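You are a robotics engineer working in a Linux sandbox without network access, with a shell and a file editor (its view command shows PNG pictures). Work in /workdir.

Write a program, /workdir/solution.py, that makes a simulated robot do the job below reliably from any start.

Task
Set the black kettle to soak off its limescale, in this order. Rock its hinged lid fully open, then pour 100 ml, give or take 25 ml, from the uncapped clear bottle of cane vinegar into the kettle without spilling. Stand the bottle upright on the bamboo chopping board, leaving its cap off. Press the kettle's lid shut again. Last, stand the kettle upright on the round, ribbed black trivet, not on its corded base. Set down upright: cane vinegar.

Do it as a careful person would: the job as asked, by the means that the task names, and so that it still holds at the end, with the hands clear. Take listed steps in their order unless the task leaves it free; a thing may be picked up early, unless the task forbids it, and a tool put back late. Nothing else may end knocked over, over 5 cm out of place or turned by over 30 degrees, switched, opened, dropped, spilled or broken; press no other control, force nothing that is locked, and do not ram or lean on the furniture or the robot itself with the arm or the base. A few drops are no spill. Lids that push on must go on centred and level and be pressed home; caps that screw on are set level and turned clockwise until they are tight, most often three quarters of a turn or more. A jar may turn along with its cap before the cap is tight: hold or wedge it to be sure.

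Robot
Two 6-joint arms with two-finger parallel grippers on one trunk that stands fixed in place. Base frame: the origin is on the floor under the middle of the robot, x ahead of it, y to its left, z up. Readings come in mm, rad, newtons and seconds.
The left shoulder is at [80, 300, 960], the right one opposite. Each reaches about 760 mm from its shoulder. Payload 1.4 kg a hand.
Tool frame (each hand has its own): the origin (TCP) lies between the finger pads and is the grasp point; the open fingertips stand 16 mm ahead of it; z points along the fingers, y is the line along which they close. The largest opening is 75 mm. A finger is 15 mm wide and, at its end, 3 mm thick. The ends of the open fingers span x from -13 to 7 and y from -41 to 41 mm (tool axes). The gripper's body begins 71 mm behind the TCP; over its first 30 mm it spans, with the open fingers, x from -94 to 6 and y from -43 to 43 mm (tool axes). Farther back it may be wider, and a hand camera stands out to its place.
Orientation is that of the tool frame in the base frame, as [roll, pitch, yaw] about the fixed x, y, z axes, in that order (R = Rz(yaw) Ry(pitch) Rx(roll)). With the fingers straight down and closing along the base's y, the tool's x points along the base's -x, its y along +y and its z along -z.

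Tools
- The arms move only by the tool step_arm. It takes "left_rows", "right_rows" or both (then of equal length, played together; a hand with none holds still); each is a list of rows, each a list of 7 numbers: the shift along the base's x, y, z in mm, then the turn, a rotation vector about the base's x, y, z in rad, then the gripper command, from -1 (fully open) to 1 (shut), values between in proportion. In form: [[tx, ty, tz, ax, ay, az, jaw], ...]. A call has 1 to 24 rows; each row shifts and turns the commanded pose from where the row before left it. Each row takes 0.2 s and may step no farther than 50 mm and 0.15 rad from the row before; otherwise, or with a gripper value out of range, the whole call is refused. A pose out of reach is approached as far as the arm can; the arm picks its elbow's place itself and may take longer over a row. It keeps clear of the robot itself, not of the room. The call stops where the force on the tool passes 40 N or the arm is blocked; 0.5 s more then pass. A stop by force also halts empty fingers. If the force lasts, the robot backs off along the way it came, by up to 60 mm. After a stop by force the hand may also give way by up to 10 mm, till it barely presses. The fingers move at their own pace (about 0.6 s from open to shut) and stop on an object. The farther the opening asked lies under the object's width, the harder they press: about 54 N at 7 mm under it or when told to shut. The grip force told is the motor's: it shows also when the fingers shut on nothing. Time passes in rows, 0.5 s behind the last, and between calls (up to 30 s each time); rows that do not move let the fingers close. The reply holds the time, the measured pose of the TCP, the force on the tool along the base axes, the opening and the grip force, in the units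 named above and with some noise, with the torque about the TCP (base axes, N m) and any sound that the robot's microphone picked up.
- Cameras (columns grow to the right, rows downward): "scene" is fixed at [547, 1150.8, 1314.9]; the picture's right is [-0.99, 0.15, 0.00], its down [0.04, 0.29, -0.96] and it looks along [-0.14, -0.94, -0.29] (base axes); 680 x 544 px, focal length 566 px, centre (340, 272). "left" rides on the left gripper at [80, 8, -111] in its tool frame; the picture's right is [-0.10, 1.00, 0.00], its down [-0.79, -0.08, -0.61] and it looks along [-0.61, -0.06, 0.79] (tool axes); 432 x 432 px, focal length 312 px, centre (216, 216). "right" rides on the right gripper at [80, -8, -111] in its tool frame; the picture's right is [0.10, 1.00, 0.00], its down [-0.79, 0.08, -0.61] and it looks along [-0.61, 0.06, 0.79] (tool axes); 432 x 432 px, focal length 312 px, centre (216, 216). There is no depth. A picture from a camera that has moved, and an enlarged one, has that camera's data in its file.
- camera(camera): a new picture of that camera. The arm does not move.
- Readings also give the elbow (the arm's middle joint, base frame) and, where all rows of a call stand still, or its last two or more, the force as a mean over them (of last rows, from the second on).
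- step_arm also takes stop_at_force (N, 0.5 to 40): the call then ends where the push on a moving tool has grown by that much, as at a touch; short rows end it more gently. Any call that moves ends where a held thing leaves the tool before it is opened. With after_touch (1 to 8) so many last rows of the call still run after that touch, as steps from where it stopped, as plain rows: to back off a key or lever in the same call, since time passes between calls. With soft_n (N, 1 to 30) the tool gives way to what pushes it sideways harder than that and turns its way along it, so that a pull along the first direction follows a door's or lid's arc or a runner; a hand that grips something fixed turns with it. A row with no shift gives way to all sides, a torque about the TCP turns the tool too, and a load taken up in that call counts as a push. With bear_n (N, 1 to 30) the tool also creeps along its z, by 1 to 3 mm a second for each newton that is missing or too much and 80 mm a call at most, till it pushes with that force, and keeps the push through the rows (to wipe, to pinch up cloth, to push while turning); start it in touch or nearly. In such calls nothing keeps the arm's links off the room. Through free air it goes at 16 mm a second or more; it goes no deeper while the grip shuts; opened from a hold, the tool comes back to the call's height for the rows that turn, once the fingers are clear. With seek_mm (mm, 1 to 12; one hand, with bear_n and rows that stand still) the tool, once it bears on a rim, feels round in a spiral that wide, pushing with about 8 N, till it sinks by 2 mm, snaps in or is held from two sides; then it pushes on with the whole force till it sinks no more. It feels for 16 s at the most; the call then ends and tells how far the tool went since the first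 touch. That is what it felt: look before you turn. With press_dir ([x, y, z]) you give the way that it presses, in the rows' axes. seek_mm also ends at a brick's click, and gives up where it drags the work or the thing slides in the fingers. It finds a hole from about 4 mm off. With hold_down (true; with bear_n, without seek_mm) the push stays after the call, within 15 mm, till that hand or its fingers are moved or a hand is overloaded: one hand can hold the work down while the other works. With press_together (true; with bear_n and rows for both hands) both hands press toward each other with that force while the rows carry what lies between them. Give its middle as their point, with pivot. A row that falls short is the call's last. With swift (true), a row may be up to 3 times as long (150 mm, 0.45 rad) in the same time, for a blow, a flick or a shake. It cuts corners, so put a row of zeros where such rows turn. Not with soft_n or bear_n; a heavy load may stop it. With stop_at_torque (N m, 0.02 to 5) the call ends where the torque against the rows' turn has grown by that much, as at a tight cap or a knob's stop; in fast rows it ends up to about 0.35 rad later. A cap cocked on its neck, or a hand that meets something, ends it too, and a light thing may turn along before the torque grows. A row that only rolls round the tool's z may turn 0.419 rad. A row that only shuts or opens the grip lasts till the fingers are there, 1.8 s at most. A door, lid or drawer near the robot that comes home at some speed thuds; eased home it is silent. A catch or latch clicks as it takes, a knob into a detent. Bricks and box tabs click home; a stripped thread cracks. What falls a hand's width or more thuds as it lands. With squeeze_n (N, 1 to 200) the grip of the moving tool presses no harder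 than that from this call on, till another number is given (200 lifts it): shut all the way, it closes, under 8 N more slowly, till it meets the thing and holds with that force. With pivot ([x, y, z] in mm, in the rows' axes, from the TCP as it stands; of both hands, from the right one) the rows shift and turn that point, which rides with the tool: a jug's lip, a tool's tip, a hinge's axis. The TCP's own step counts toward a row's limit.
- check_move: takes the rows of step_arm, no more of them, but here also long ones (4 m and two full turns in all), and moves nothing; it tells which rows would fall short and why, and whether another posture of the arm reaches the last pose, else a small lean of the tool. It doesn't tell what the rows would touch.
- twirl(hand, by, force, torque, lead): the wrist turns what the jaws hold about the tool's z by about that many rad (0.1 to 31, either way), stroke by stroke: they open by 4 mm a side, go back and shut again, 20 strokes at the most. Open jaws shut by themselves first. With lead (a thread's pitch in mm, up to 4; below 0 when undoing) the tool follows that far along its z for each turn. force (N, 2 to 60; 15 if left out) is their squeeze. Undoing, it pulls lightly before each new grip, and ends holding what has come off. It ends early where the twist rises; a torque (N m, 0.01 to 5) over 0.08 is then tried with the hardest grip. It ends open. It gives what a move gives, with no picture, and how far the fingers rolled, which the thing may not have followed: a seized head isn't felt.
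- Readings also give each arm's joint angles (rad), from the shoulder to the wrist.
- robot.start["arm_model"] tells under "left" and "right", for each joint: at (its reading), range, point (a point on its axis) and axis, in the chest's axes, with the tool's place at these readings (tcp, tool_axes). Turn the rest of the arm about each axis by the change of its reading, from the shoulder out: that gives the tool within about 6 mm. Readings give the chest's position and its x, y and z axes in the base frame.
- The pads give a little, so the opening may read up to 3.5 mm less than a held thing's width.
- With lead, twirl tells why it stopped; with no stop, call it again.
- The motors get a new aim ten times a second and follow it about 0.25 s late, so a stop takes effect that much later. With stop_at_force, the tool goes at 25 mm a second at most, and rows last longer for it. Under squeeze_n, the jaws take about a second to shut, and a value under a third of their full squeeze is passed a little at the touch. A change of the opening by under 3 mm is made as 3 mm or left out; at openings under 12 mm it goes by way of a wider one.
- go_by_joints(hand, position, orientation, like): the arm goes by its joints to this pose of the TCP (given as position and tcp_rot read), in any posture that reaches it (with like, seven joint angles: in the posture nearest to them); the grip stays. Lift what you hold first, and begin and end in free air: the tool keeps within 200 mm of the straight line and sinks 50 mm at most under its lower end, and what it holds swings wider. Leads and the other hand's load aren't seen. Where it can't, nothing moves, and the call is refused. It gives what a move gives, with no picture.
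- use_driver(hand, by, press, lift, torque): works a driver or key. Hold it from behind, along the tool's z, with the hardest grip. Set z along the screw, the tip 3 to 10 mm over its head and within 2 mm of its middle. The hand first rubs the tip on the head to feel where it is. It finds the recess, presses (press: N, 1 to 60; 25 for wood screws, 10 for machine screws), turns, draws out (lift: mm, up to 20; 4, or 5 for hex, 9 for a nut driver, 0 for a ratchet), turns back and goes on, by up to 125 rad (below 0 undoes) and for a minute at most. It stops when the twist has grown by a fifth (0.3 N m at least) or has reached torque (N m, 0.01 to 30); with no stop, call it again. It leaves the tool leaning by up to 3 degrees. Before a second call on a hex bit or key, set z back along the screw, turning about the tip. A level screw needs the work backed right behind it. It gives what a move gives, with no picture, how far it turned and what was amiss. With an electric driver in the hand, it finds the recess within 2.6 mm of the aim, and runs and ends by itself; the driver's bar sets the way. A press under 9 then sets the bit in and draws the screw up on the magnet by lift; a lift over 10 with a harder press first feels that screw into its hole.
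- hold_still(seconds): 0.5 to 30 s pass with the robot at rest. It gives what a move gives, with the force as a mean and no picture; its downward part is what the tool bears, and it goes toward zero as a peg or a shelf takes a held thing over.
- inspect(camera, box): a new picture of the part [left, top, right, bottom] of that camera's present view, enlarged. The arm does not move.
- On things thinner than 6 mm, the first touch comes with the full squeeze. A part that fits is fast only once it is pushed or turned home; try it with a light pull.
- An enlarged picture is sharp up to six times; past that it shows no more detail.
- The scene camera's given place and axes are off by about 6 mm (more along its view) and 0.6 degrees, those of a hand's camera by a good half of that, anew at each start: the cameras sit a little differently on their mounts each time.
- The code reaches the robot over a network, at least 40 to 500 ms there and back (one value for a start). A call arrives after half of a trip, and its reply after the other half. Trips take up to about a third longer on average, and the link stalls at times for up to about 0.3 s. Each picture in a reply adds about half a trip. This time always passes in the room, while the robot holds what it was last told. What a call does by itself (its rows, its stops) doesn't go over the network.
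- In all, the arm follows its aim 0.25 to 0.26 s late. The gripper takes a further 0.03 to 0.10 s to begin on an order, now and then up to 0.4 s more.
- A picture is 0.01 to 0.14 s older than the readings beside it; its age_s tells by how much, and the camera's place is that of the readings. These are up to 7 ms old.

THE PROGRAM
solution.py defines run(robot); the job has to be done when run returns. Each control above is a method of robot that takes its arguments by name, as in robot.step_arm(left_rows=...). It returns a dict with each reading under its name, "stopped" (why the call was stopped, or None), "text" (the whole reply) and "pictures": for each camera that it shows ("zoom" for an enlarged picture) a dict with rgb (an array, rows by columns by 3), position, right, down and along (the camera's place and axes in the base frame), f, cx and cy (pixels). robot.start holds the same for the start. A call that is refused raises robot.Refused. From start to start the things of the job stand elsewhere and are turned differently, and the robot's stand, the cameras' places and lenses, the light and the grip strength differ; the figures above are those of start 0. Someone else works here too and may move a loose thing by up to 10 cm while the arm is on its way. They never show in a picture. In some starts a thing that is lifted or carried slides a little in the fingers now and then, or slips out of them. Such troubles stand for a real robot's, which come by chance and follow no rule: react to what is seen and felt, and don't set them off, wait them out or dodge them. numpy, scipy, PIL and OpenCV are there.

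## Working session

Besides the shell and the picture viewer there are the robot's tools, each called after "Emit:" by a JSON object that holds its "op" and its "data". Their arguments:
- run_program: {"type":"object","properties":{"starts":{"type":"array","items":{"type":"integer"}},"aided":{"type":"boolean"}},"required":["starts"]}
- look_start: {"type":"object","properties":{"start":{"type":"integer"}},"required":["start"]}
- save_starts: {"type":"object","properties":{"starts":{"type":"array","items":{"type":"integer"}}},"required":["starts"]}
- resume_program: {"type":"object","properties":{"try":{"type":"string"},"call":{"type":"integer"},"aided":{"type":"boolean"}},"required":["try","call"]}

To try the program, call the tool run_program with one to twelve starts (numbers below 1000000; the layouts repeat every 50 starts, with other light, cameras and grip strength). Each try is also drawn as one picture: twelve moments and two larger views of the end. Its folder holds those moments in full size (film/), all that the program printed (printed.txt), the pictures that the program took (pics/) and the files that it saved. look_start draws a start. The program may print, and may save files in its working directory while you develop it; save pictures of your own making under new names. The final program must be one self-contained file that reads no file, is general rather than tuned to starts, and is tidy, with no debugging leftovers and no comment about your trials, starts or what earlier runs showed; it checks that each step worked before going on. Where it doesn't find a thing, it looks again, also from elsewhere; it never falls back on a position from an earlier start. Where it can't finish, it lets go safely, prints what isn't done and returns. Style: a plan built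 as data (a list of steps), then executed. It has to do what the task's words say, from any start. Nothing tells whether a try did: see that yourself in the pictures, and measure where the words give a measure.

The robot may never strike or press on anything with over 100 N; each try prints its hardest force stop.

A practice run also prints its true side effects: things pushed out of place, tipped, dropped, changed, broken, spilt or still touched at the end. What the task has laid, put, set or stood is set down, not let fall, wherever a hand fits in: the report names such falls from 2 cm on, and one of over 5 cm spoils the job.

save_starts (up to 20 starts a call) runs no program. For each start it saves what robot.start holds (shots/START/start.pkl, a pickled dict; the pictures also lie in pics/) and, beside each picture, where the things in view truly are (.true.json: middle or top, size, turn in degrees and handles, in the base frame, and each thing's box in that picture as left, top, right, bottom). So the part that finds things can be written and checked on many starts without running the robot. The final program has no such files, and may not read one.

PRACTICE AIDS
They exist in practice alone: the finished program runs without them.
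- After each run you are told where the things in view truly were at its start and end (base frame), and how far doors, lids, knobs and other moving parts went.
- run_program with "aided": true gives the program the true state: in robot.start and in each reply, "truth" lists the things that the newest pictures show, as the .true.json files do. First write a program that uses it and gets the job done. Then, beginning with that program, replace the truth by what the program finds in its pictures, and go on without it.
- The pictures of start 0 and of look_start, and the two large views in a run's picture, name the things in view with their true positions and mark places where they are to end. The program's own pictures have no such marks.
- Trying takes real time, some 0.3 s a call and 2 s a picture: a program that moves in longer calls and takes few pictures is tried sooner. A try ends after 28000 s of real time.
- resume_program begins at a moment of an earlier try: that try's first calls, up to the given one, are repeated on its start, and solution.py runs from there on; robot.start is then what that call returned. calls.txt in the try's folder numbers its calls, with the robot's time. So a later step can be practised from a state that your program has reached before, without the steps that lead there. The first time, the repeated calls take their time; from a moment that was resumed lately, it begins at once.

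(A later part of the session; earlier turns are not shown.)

```bash
cd /workdir && ls && wc -l src/*.py && cat mk.sh && cat res.py && ls runs | tail -20
```

```text
b1.py
bl.py
c1.py
c10.py
c11.py
c12.py
c13.py
c14.py
c15.py
c2.py
c3.py
c4.py
c5.py
c6.py
c7.py
c8.py
c9.py
cmd.py
e1.py
e10.py
e11.py
e12.py
e2.py
e3.py
e4.py
e5.py
e6.py
e7.py
e8.py
e9.py
f1.py
f2.py
k1.py
k2.py
kc.py
kett.pkl
kin.py
kref.py
kshape.py
lev.py
lg.py
lv2.py
m1.py
mk.sh
mont.py
off.py
pics
pv.py
r1.py
res.py
runs
sheet.py
shots
solution.py
src
src_bak_028
src_old
start0
t1.py
t2.py
t3.py
t4.py
tab.py
triv.pkl
v
w1.py
w2.py
w3.py
weighs.pkl
wg.py
wg2.py
  214 src/arm.py
   69 src/dev.py
   54 src/dev2.py
   72 src/dev3.py
   76 src/dev4.py
   97 src/dev5.py
  274 src/eyes.py
  585 src/job.py
   46 src/kettle.py
   84 src/kin.py
  169 src/things.py
  202 src/vis.py
 1942 total
#!/bin/bash
cat src/kin.py src/vis.py src/arm.py src/things.py src/eyes.py src/job.py src/dev5.py "$@" > solution.py
import pickle,sys
L=pickle.load(open(f'/workdir/runs/{sys.argv[1]}/log.pkl','rb'))
print('STATE=',repr(L[int(sys.argv[2])][3]['state']))
028_start19
028_start4
028_start7
029_start10
029_start11
029_start12
029_start2
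029_start3
029_start6
029_start8
029_start9
030_start15
030_start16
030_start17
030_start18
030_start50
030_start51
030_start53
030_start55
031_start53
```

```bash
cd /workdir && cat src/job.py
```

```text
# ---------------------------------------------------------------- the job

REST = {"left": frame(aim(70, 46), (125, 478, 1200)), "right": frame(aim(0, 46), (250, -300, 1200))}
LOOKOUTS = {"left": [frame(aim(-30, 60), (265, 182, 1190)), frame(aim(5, 60), (295, 320, 1190))],
            "right": [frame(aim(20, 60), (282, -219, 1190))]}
CLUTTER, CARRY = 100.0, 30.0
NECK, BELLY, HANDLE_GRIP = 178.0, 88.0, np.array([125.0, 0, 102])
KETTLE_WEIGHT, BOTTLE_WEIGHT, NEWTONS_PER_ML = 11.8, 0.15, 0.0097
WANTED_ML, LEEWAY_ML = 100.0, 25.0
# How much (ml) the bottle's shape keeps back at each tilt (degrees).
TILTS = np.array([70.0, 74, 77, 80, 83, 86, 88, 90, 92, 94, 96])
KEPT_ML = np.array([349.0, 328, 302, 261, 207, 151, 114, 79, 48, 22, 7])


def ranked(*choices):
    """All combinations of some lists of choices, those from the fronts of the lists first."""
    combinations = sorted(itertools.product(*map(enumerate, choices)), key=lambda c: sum(rank for rank, _ in c))
    return [[value for _, value in combination] for combination in combinations]


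def choose(arm, path_of, options, posts, least, fingers=True):
    """The first path that the arm can follow at some distance from the posts."""
    for option in options:
        path = path_of(*option)
        if all(arm.room(pose) > 0.03 for pose in path) and all(arm.clear(pose, posts, fingers) > least for pose in path):
            return path
    raise Trouble(f"the {arm.hand} arm has no clear way")


def grip_at(point, yaw, pitch, depth=0.0):
    rot = aim(yaw, pitch)
    return frame(rot, point + depth * rot[:, 2])


def riding(pose, start, end):
    """Where a pose goes that is fixed to something which moves from start to end."""
    return end @ np.linalg.inv(start) @ pose


def at_height(pose, height):
    return shifted(pose, (height - pose[2, 3]) * Z)


def tilt_of(pose):
    return np.degrees(np.arccos(np.clip(pose[2, 2], -1, 1)))


def tilt_keeping(content):
    return np.interp(-content, -KEPT_ML, TILTS)


def aside(a, b):
    """The distance between two places, seen from above."""
    return np.linalg.norm(a[:2] - b[:2])


class Job:
    def __init__(self, link):
        self.link, self.scene = link, SceneCamera(link)
        self.left, self.right = Arm(link, "left"), Arm(link, "right")
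        self.eyes = {arm: HandCamera(link, arm) for arm in (self.right, self.left)}
        self.kettle, self.bottle, self.trivet = Kettle(), Bottle(), Trivet()
        self.things = [self.kettle, self.bottle, self.trivet]
        self.sightings, self.alarms, self.spot = {}, 0, None
        self.scale, self.tare, self.full, self.content, self.lags = None, None, None, 220.0, [2.0]

    # ---- getting about and looking

    def posts(self, clutter=25.0, without=None):
        known = [thing for thing in self.things if thing.pose is not None and thing is not without]
        return np.vstack([counter_post(clutter)] + [thing.posts() for thing in known])

    def level_at(self, place):
        """The height of what a thing stands on at a place."""
        on_trivet = self.trivet.pose is not None and aside(place, self.trivet.place()) < 85
        on_board = self.spot is not None and aside(place, self.spot) < 85
        return COUNTER + LEDGE * (on_trivet or on_board)

    def rest(self, arm):
        if apart(arm.goal, REST[arm.hand])[0] > 40:
            arm.travel(REST[arm.hand], self.posts(CLUTTER))

    def get_ready(self):
        for arm, eye in self.eyes.items():
            arm.follow([shifted(arm.goal, X * min(0.0, 245 - arm.goal[0, 3]))])
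            arm.travel(frame(aim(0, 46), (250, BASE[arm.hand][1], 1200)), self.posts(0))
            eye.calibrate()
            self.rest(arm)

    def from_lookouts(self, arm, seek):
        """The first thing that seek makes of a hand's pictures of the counter, or None."""
        found = None
        for pose in LOOKOUTS[arm.hand]:
            arm.travel(pose, self.posts(CLUTTER))
            found = seek(self.eyes[arm].take())
            if found is not None:
                break
        self.rest(arm)
        return found

    def survey(self):
        """Find every thing: with the scene camera or, where that fails, with the hands' cameras."""
        self.sightings = {}
        for thing in self.things:
            if thing is self.trivet and self.kettle.place()[2] > COUNTER:
                continue
            found = self.sightings[thing] = self.scene.find(thing)
            for arm in self.eyes:
                found = found or self.from_lookouts(arm, lambda p: recognise(search(p, thing), lambda _: p, SHAKY))
            if not found:
                raise Trouble(f"the {thing.name} is not to be seen")
            found.stand(COUNTER if thing is self.trivet else self.level_at(found.place()))
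            self.scene.calibrate([sighting for sighting in self.sightings.values() if sighting])
            thing.pose, thing.lid, thing.doubt = found.pose, found.lid, 12.0 if self.sightings[thing] else 25.0
        for thing, sighting in self.sightings.items():
            thing.pose = (sighting or thing).pose
        self.link.note("survey", [t for t in self.sightings.values() if t])

    def covering(self, thing):
        """The things that may hide part of another from the scene camera, each where it is now."""
        held = {arm.load.thing: arm.pose() @ arm.load.seat for arm in self.eyes if arm.load}
        return [other.at(held.get(other, other.pose)) for other in (self.kettle, self.bottle) if other is not thing]

    def check_unmoved(self, thing):
        """Make sure with the scene camera that nobody has moved a thing since it was last sighted."""
        sighting = self.alarms < 3 and self.sightings.get(thing)
        if sighting and self.scene.shift_since(sighting, self.covering(thing)) > 18:
            self.alarms += 1
            raise Trouble(f"the {thing.name} is not where it was last seen")

    def view(self, arm, thing, distance, elevation):
        """Look at the whole of a thing with a hand's camera."""
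        target = thing.centre()

        def path_of(round_by, lower, farther):
            yaw, down = arm.radial(target) + round_by, elevation - lower
            eye = target - (distance + farther) * aim(yaw, down)[:, 2]
            return [frame(aim(yaw, down + 38), eye) @ frame(position=-self.eyes[arm].mount[:3, 3])]

        options = ranked((0, 10, -10, 20, -20), (0, 6, -6, 12, -12, 18), (0, 30, -30, 60, 90, 130))
        arm.travel(choose(arm, path_of, options, self.posts(60), 30)[0], self.posts(CLUTTER))
        if thing.has_front and thing.doubt:
            self.eyes[arm].find_front(thing)
        self.eyes[arm].look(thing, max(thing.doubt, 12.0), 0.15)

    def make_sure_of(self, *things):
        for thing in things:
            if thing.doubt:
                self.view(self.right, thing, 335, 30 if thing is self.trivet else 25)

    # ---- taking hold and letting go

    def reach(self, arm, thing, grip, stops, jaw=-1.0):
        """Bring the open fingers to a grip, looking at the thing from each stop (distance back, rise) on the way."""
        relative = np.linalg.inv(thing.pose) @ grip
        arm.jaw = jaw
        for k, stop in enumerate(stops):
            pose = drawn_back(thing.pose @ relative, *stop)
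            if k:
                arm.way_out = (jaw, *stops[0])
                arm.follow([pose], 15)
            else:
                arm.travel(pose, self.posts(CLUTTER))
            arm.settle(2.0 if k else 5.0)
            self.eyes[arm].look(thing, 4.0 if k else 7.0, 0.03)
        arm.follow([thing.pose @ relative], 10)
        arm.settle(1.2)

    def pinch(self, arm, squeeze, least, most):
        gap = arm.grip(1, squeeze_n=squeeze)
        self.link.note("pinch", arm)
        if not least < gap < most:
            raise Trouble(f"the {arm.hand} fingers closed to {gap:.0f} mm")

    def take_up(self, arm, thing, weight):
        seat = np.linalg.inv(arm.goal) @ thing.pose
        arm.load = Load(thing, arm.goal, seat, arm.reading("finger_gap"))
        arm.weight, arm.centre = weight, carry(seat, 0.6 * thing.middle * Z)

    def holds(self, arm):
        return abs(arm.reading("finger_gap") - arm.load.gap) < 6

    def let_go(self, arm):
        """Open the fingers and draw them back the way they came."""
        if arm.load:
            thing = arm.load.thing
            thing.pose = arm.pose() @ arm.load.seat
            thing.stand(self.level_at(thing.place()))
        arm.load, arm.weight = None, 0.0
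        if arm.way_out:
            jaw, back, rise = arm.way_out
            arm.grip(jaw)
            arm.goal, arm.trim, arm.way_out = arm.pose(), np.zeros(6), None
            arm.follow([drawn_back(arm.goal, 0.4 * back, 0.5 * rise), drawn_back(arm.goal, back, rise)], 15)
        arm.jaw = -1.0

    def put_back(self, arm):
        if arm.load and self.holds(arm):
            move = self.haul if arm.load.thing is self.kettle else self.stand_bottle
            move(arm, arm.load.home)
            self.let_go(arm)

    def withdraw(self):
        """Put back what is held, let go, and take both hands out of the way."""
        for arm in self.eyes:
            for action in (self.put_back, self.put_back, self.let_go, self.rest):
                with contextlib.suppress(Trouble):
                    action(arm)

    # ---- the kettle and its lid

    def kettle_errand(self):
        """The turn and the shift that would put the kettle close by the trivet, with its handle to the right."""
        away = self.kettle.place() - self.trivet.place()
        shift = away * (212 / np.linalg.norm(away) - 1)
        return wrap(np.radians(self.right.radial(self.kettle.place() + shift) - 98) - self.kettle.yaw()), shift

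    def walk_kettle(self, angle, shift):
        """Turn the kettle by the knob of its shut lid. Twisting it to and fro lets it shift without tipping."""
        arm, kettle = self.right, self.kettle
        twists = int(np.clip(np.linalg.norm(shift) / 22 - abs(angle) + 0.6, 0, 4))
        shift = shift * min(1.0, 25 * (abs(angle) + twists) / np.linalg.norm(shift))

        def path_of(pitch, round_by, share):
            end = 1.04 * share * angle
            turns = np.array([0, end] + [end - np.copysign(0.5, angle), end] * twists)
            run = np.r_[0, np.cumsum(np.abs(np.diff(turns)))]
            knob = carry(kettle.pose, KNOB)
            grip = grip_at(knob, arm.radial(knob) - np.degrees(turns.min() + turns.max()) / 2 + round_by, pitch, -5)
            marks = np.union1d(run, np.arange(0, run[-1], 0.1))[1:]
            steps = [np.r_[shift[:2] * share * mark / run[-1], np.interp(mark, run, turns)] for mark in marks]
            path = [riding(grip, kettle.pose, kettle.moved(step)) for step in steps]
            return [drawn_back(grip, 80, 25), grip, *path, drawn_back(path[-1], 80, 25)]

        options = [[*option, share] for share in (1, 0.7, 0.45)
                   for option in ranked((34, 38, 42, 30, 46), (0, 8, -8, 16, -16, 24, -24))]
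        _, grip, *path, _ = choose(arm, path_of, options, self.posts(), 8, fingers=False)
        planned = kettle.pose
        self.reach(arm, kettle, grip, [(80, 25), (12, 8)])
        self.pinch(arm, 200, 17, 28)
        self.take_up(arm, kettle, 0.0)
        try:
            arm.follow([riding(pose, planned, kettle.pose) for pose in path], 12, 0.07)
        finally:
            self.let_go(arm)
        self.eyes[arm].look(kettle, 8.0, 0.12)

    def turn_kettle(self):
        """Leave the kettle so that the right hand can work its lid and its handle."""
        self.make_sure_of(self.trivet, self.kettle)
        for _ in range(7):
            angle, shift = self.kettle_errand()
            self.link.note("errand", angle, shift)
            if abs(angle) < 0.17 and np.linalg.norm(shift) < 16:
                return
            self.walk_kettle(angle / np.ceil(abs(angle) / 1.3), shift)
        raise Trouble("the kettle does not turn")

    def swing_lid(self, angle):
        """Take the lid by its knob and lead it round its hinge."""
        arm, kettle = self.right, self.kettle
        self.make_sure_of(kettle)

        def path_of(pitch, round_by):
            grip = grip_at(KNOB, 90 + round_by, pitch, -4)
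            count = int(abs(angle - kettle.lid) / 0.07) + 2
            path = [kettle.pose @ lid_frame(a) @ grip for a in np.linspace(kettle.lid, angle, count)]
            return [drawn_back(path[0], 80, 25), *path, drawn_back(path[-1], 80, 25)]

        options = ranked((30, 34, 26, 38, 42), (0, 8, -8, 16, -16, 24, -24))
        posts = np.vstack([self.posts(without=kettle), kettle.at(kettle.pose).posts()])
        _, grip, *path, _ = choose(arm, path_of, options, posts, 5, fingers=False)
        planned = kettle.pose
        self.reach(arm, kettle, grip, [(80, 15), (15, 0)] if kettle.lid > 0.5 else [(80, 25), (12, 8)])
        self.pinch(arm, 25, 8, 28)
        arm.follow([riding(pose, planned, kettle.pose) for pose in path], 8, 0.07)
        kettle.lid = np.clip(angle, 0, LID_OPEN)

    def open_lid(self):
        if self.kettle.lid < 0.2:
            self.turn_kettle()
        self.swing_lid(LID_OPEN + 0.07)
        self.let_go(self.right)
        self.eyes[self.right].look(self.kettle, 6.0, 0.05, 0.1)
        if self.kettle.lid < LID_OPEN - 0.1:
            raise Trouble("the lid is not fully open")

    def shut_lid(self):
        arm = self.right
        self.view(arm, self.kettle, 360, 20)
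        self.swing_lid(0.0)
        shut = arm.goal
        arm.follow([shifted(shut, -35 * Z)], 8)
        arm.follow([shut], 15)
        self.let_go(arm)
        self.eyes[arm].look(self.kettle, 6.0, 0.05, 0.1)
        if self.kettle.lid > 0.06:
            raise Trouble("the lid is not shut")

    def haul(self, arm, end):
        """Lift the kettle, bring it over and ease it down. The soft arm lags too far under this weight to pause
        in the air, so it is all one slow call."""
        start = arm.goal
        height = max(start[2, 3], end[2, 3]) + 28
        over = [between(at_height(start, height), at_height(end, height), t) for t in np.linspace(0, 1, 9)]
        arm.goal = end
        arm.send([arm.order_for(start), *map(arm.order_for, over), arm.order_for(end), arm.order_for(end, 0.0)],
                 49, 0.148, stop_at_force=40)
        self.link.note("down", arm)
        if not self.holds(arm) or apart(arm.pose(), end)[0] > 30 or arm.pose()[2, 3] < end[2, 3] - 11:
            raise Trouble("the kettle has not come down where it should")

    def kettle_to_trivet(self):
        arm, kettle = self.right, self.kettle
        self.make_sure_of(self.trivet, kettle)
        target = self.trivet.landing()
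        if aside(kettle.place(), target) < 25:
            return

        def path_of(pitch, round_by, spin):
            grip = kettle.pose @ grip_at(HANDLE_GRIP, 90 + round_by, pitch, 8)
            down = riding(grip, kettle.pose, nudged(kettle.pose, np.r_[target - kettle.place(), 0, 0, np.radians(spin)]))
            return [drawn_back(grip, 80, 15), grip, shifted(grip, 130 * Z), shifted(down, 130 * Z), down,
                    drawn_back(down, 80, 15)]

        turning = arm.radial(target) - arm.radial(kettle.place())
        options = ranked((20, 24, 28), (0, -6, 6), turning + np.array([-10, 0, -25, 15]))
        _, grip, _, _, down, _ = choose(arm, path_of, options, self.posts(10, kettle), 15)
        end = riding(kettle.pose, grip, down)
        self.reach(arm, kettle, grip, [(80, 15), (40, 5)], -0.4)
        self.pinch(arm, 200, 15, 30)
        self.take_up(arm, kettle, KETTLE_WEIGHT)
        self.check_unmoved(self.trivet)
        self.haul(arm, end @ np.linalg.inv(arm.load.seat))
        self.let_go(arm)
        self.eyes[arm].look(kettle, 8.0)
        self.rest(arm)
        if aside(kettle.place(), target) > 25:
            raise Trouble("the kettle is off the middle of the trivet")

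    # ---- the bottle

    def check_seat(self, arm, most):
        """Make sure that the bottle is in the fingers and has slid no more than so many mm."""
        if not self.holds(arm):
            raise Trouble("the bottle has slipped from the fingers")
        self.eyes[arm].look_at_load()
        if apart(arm.load.home @ arm.load.seat, self.bottle.pose)[0] > most:
            raise Trouble("the bottle has slid in the fingers")

    def lift_bottle(self, arm, height):
        self.take_up(arm, self.bottle, BOTTLE_WEIGHT + NEWTONS_PER_ML * self.content)
        arm.send([arm.order_for(arm.goal, share) for share in (0.25, 0.5, 0.75, 1)], 10, 0.04)
        arm.follow([shifted(arm.goal, height * Z)], 8)
        arm.settle(4.0, 2)

    def stand_bottle(self, arm, end, stand=None):
        """Bring the bottle to where the tool's pose would stand it, and lower it till it rests there."""
        foot = riding(self.bottle.pose, arm.load.home, end)[:3, 3]
        end = shifted(end, foot - (end @ arm.load.seat)[:3, 3])
        height = end[2, 3] + COUNTER + LEDGE + CARRY - foot[2]
        arm.follow([at_height(arm.goal, max(height, arm.goal[2, 3])), at_height(end, height)], 18)
        arm.settle(5.0, 2)
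        if stand:
            self.check_unmoved(stand)
        arm.follow([shifted(end, 10 * Z)], 6)
        heights = [np.inf, arm.pose()[2, 3]]
        for rise in range(6, -50, -4):
            arm.follow([shifted(end, rise * Z)], 2)
            heights.append(arm.pose()[2, 3])
            self.link.note("sink", rise, heights[-2] - heights[-1], (arm.pose() @ arm.load.seat)[2, 3] - foot[2])
            if heights[-3] - heights[-1] < 2.8:
                break
        self.link.note("down", arm)
        if (arm.pose() @ arm.load.seat)[2, 3] > foot[2] + 15:
            raise Trouble("something is under the bottle")

    def release_bottle(self, arm):
        self.let_go(arm)
        self.eyes[arm].look(self.bottle, 10.0)
        self.rest(arm)

    def carry_bottle(self, target, stand=None):
        """With the left hand, take the bottle by its neck and stand it at a place."""
        arm, bottle = self.left, self.bottle
        self.rest(self.right)
        self.view(arm, bottle, 290, 15)
        neck, height = bottle.place() + NECK * Z, COUNTER + LEDGE + CARRY + NECK

        def path_of(pitch, round_by):
            grip = grip_at(neck, arm.radial(neck) + round_by, pitch)
            end = grip_at(target + NECK * Z, arm.radial(target) + round_by, pitch)
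            over = [between(at_height(grip, height), at_height(end, height), t) for t in (0, 0.5, 1)]
            return [drawn_back(grip, 90, 15), grip, *over, end, drawn_back(end, 90, 15)]

        options = ranked((12, 8, 16, 4, 20, 0, 25, -4, 30, -8), (0, 10, -10, 20, -20))
        _, grip, *_, end, _ = choose(arm, path_of, options, self.posts(20, bottle), 15)
        self.reach(arm, bottle, grip, [(90, 15), (30, 0)])
        self.pinch(arm, 30, 20, 32)
        self.lift_bottle(arm, height - neck[2])
        self.check_seat(arm, 10)
        self.stand_bottle(arm, end, stand)
        self.release_bottle(arm)
        if aside(bottle.place(), target) > 30:
            raise Trouble("the bottle does not stand where it should")

    def bottle_to_trivet(self):
        self.make_sure_of(self.trivet)
        if aside(self.bottle.place(), self.trivet.landing()) > 30:
            self.carry_bottle(self.trivet.landing(), self.trivet)

    def bottle_to_board(self):
        if self.spot is None:
            self.spot = free_spot(self.scene.take(), self.trivet.place())
        if self.spot is None:
            self.spot = self.from_lookouts(self.left, lambda picture: free_spot(picture, self.trivet.place()))
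        if self.spot is None:
            raise Trouble("no free place on the chopping board is to be seen")
        self.link.note("spot", self.spot)
        if aside(self.bottle.place(), self.spot) > 30:
            self.carry_bottle(self.spot)

    # ---- weighing and pouring

    def belly_grip(self, foot):
        arm = self.right

        def path_of(pitch, round_by):
            grip = grip_at(foot + BELLY * Z, arm.radial(foot) + round_by, pitch, 2)
            return [drawn_back(grip, 100, 15), grip, shifted(grip, 90 * Z)]

        options = ranked((18, 21, 24, 27, 30), (0, -8, 8, -16, 16, -24, 24))
        return choose(arm, path_of, options, self.posts(18, self.bottle), 12)[1]

    def weigh(self):
        """The load on the right hand (N, but for a constant), from how far its soft joints give.
        Coming to the same place from above and from below cancels their friction."""
        arm = self.right
        arm.trim = np.zeros(6)
        arm.follow([self.scale], 20)
        order, dither, gives = arm.order_for(self.scale), np.array([0, 0.03, 0.03, 0.06, 0, 0]), []
        arm.anchor(order)
        for side in [-1] + [1, -1] * 4:
            arm.send([order + side * share * dither for share in (0.6, 1, 0.75, 0.5, 0.25, 0, 0)], 49, 0.148)
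            gives.append(arm.joints() - order)
        per_newton = sag("right", joints_of_pose("right", self.scale), 1.0, np.zeros(3))
        trust = STIFFNESS * per_newton * (0, 1, 1, 1, 0, 0)
        self.link.note("weigh", np.array(gives[1:]), per_newton, trust)
        return np.mean(gives[1:], 0) @ trust / (per_newton @ trust)

    def weigh_empty_hand(self):
        self.make_sure_of(self.trivet)
        self.scale = shifted(self.belly_grip(self.trivet.landing()), 55 * Z)
        self.right.travel(self.scale, self.posts(CLUTTER))
        self.tare = self.weigh()

    def weigh_bottle(self):
        """How much is in the held bottle (ml)."""
        weight = self.weigh() - self.tare
        self.check_seat(self.right, 22)
        self.right.weight = weight
        return (weight - BOTTLE_WEIGHT) / NEWTONS_PER_ML

    def pour_down_to(self, wish):
        """One go. The flow stops some degrees behind what the bottle's shape would say; weighing shows that lag."""
        reached = self.tip(tilt_keeping(wish) + np.mean(self.lags))
        weighed = self.weigh_bottle()
        self.lags.append(reached - tilt_keeping(weighed))
        by_shape = np.interp(reached - np.mean(self.lags), TILTS, KEPT_ML)
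        self.content = (weighed + min(by_shape, self.content)) / 2
        self.link.note("poured", self.full, self.content, reached, self.lags[-1], weighed)

    def tip(self, tilt):
        """Tip the bottle over the kettle's mouth, let it run till it stops, and right it. Returns the tilt reached."""
        arm, kettle, seat = self.right, self.kettle, self.right.load.seat
        facing = np.arctan2(*self.scale[1::-1, 2])
        upright = turn(Z * (facing - np.arctan2(*arm.load.home[1::-1, 2]))) @ self.bottle.pose[:3, :3]

        def pose_at(degrees, yaw):
            a, along = np.radians(degrees), heading(yaw)
            rot = turn(along * a) @ turn(Z * (yaw - facing)) @ upright
            height = max(60, 67 / np.tan(a) + 29 / np.sin(a) + 28)
            lip = kettle.place() + (RIM + height) * Z - 20 * np.cross(along, Z)
            return frame(rot, lip - rot @ (LIP * Z)) @ np.linalg.inv(seat)

        def path_of(round_by):
            poses = [pose_at(a, kettle.yaw() + np.radians(90 + round_by)) for a in (55, 62, 68, tilt - 6, tilt - 3, tilt)]
            return [at_height(between(self.scale, poses[0], 0.4), poses[0][2, 3]), *poses]

        options = ranked((0, 8, -8, 16, -16, 24, -24))
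        *lead, nearer, near, last = choose(arm, path_of, options, self.posts(without=self.bottle), 5, fingers=False)
        try:
            arm.follow(lead, 20, 0.09)
            arm.settle(3.0)
            self.check_unmoved(kettle)
            arm.follow([nearer, near], 6, 0.012)
            behind = tilt - 3 - tilt_of(arm.pose() @ seat)
            axis = unit(np.cross(Z, (last @ seat)[:3, 2]))
            arm.follow([nudged(last, np.r_[0, 0, 0, axis * np.radians(behind)])], 4, 0.007)
            self.link.call("hold_still", seconds=7)
            self.link.note("tip", arm, seat, tilt)
            return tilt_of(arm.pose() @ seat)
        finally:
            now = tilt_of(arm.pose() @ seat)
            arm.follow([pose for pose in lead[::-1] if tilt_of(pose @ seat) < now] + [self.scale], 20, 0.07)

    def pour(self):
        """Pour in two or three goes, weighing the bottle before and after each."""
        arm, kettle, bottle = self.right, self.kettle, self.bottle
        self.bottle_to_trivet()
        self.view(arm, kettle, 335, 25)
        if kettle.lid < LID_OPEN - 0.15:
            self.open_lid()
        self.sightings[kettle] = self.scene.confirm(kettle, self.covering(kettle), 40.0)
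        self.view(arm, bottle, 290, 15)
        self.reach(arm, bottle, self.belly_grip(bottle.place()), [(100, 15), (50, 0)])
        self.pinch(arm, 28, 50, 61)
        self.lift_bottle(arm, 50)
        self.check_seat(arm, 12)
        self.content = (self.weigh_bottle() + self.weigh_bottle()) / 2
        self.full = self.full or self.content
        for _ in range(6):
            missing = WANTED_ML - (self.full - self.content)
            if missing < 12:
                break
            self.pour_down_to(self.content - (60 if missing > 85 else missing - 3))
        self.stand_bottle(arm, arm.load.home)
        self.release_bottle(arm)
        poured = self.full - self.content
        if poured < WANTED_ML - LEEWAY_ML:
            raise Trouble(f"only {poured:.0f} ml have run out")
        print(f"Poured {poured:.0f} ml by weight" + ", which is too much" * bool(poured > WANTED_ML + LEEWAY_ML))

    def check_result(self):
        self.view(self.right, self.kettle, 335, 25)
        self.kettle_to_trivet()
        self.rest(self.right)
        if aside(self.bottle.place(), self.spot) > 50:
            self.bottle_to_board()
        elif self.bottle.doubt == 0 and not self.scene.confirm(self.bottle, [], 20.0):
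            raise Trouble("the bottle is not where it was stood")


# ---------------------------------------------------------------- the plan

TRIES = 8
PLAN = [
    ("take the hands out of the view", Job.get_ready),
    ("find the kettle, the bottle and the trivet", Job.survey),
    ("turn the kettle so that its lid and handle are in reach", Job.turn_kettle),
    ("rock the lid fully open", Job.open_lid),
    ("weigh the empty pouring hand", Job.weigh_empty_hand),
    ("pass the bottle to the pouring hand by way of the trivet", Job.bottle_to_trivet),
    ("pour 100 ml of vinegar into the kettle", Job.pour),
    ("stand the bottle on the chopping board", Job.bottle_to_board),
    ("press the lid shut", Job.shut_lid),
    ("stand the kettle on the trivet", Job.kettle_to_trivet),
    ("see that all stands where it should", Job.check_result),
]


def carry_out(job, words, step):
    """Try a step until its checks pass. After any trouble the hands withdraw and everything is looked at anew."""
    for attempt in range(TRIES):
        try:
            if attempt and step is not Job.survey:
                job.survey()
            step(job)
            return True
        except (Trouble, ValueError, IndexError, cv2.error) as trouble:
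            print(f"Trouble with '{words}': {trouble}")
            job.link.note("trouble")
            job.withdraw()
    return False


def run(robot):
    job = Job(Link(robot))
    for number, (words, step) in enumerate(PLAN):
        if not carry_out(job, words, step):
            print("Not done: " + "; ".join(words for words, _ in PLAN[number:]))
            return
    print("Done")
```

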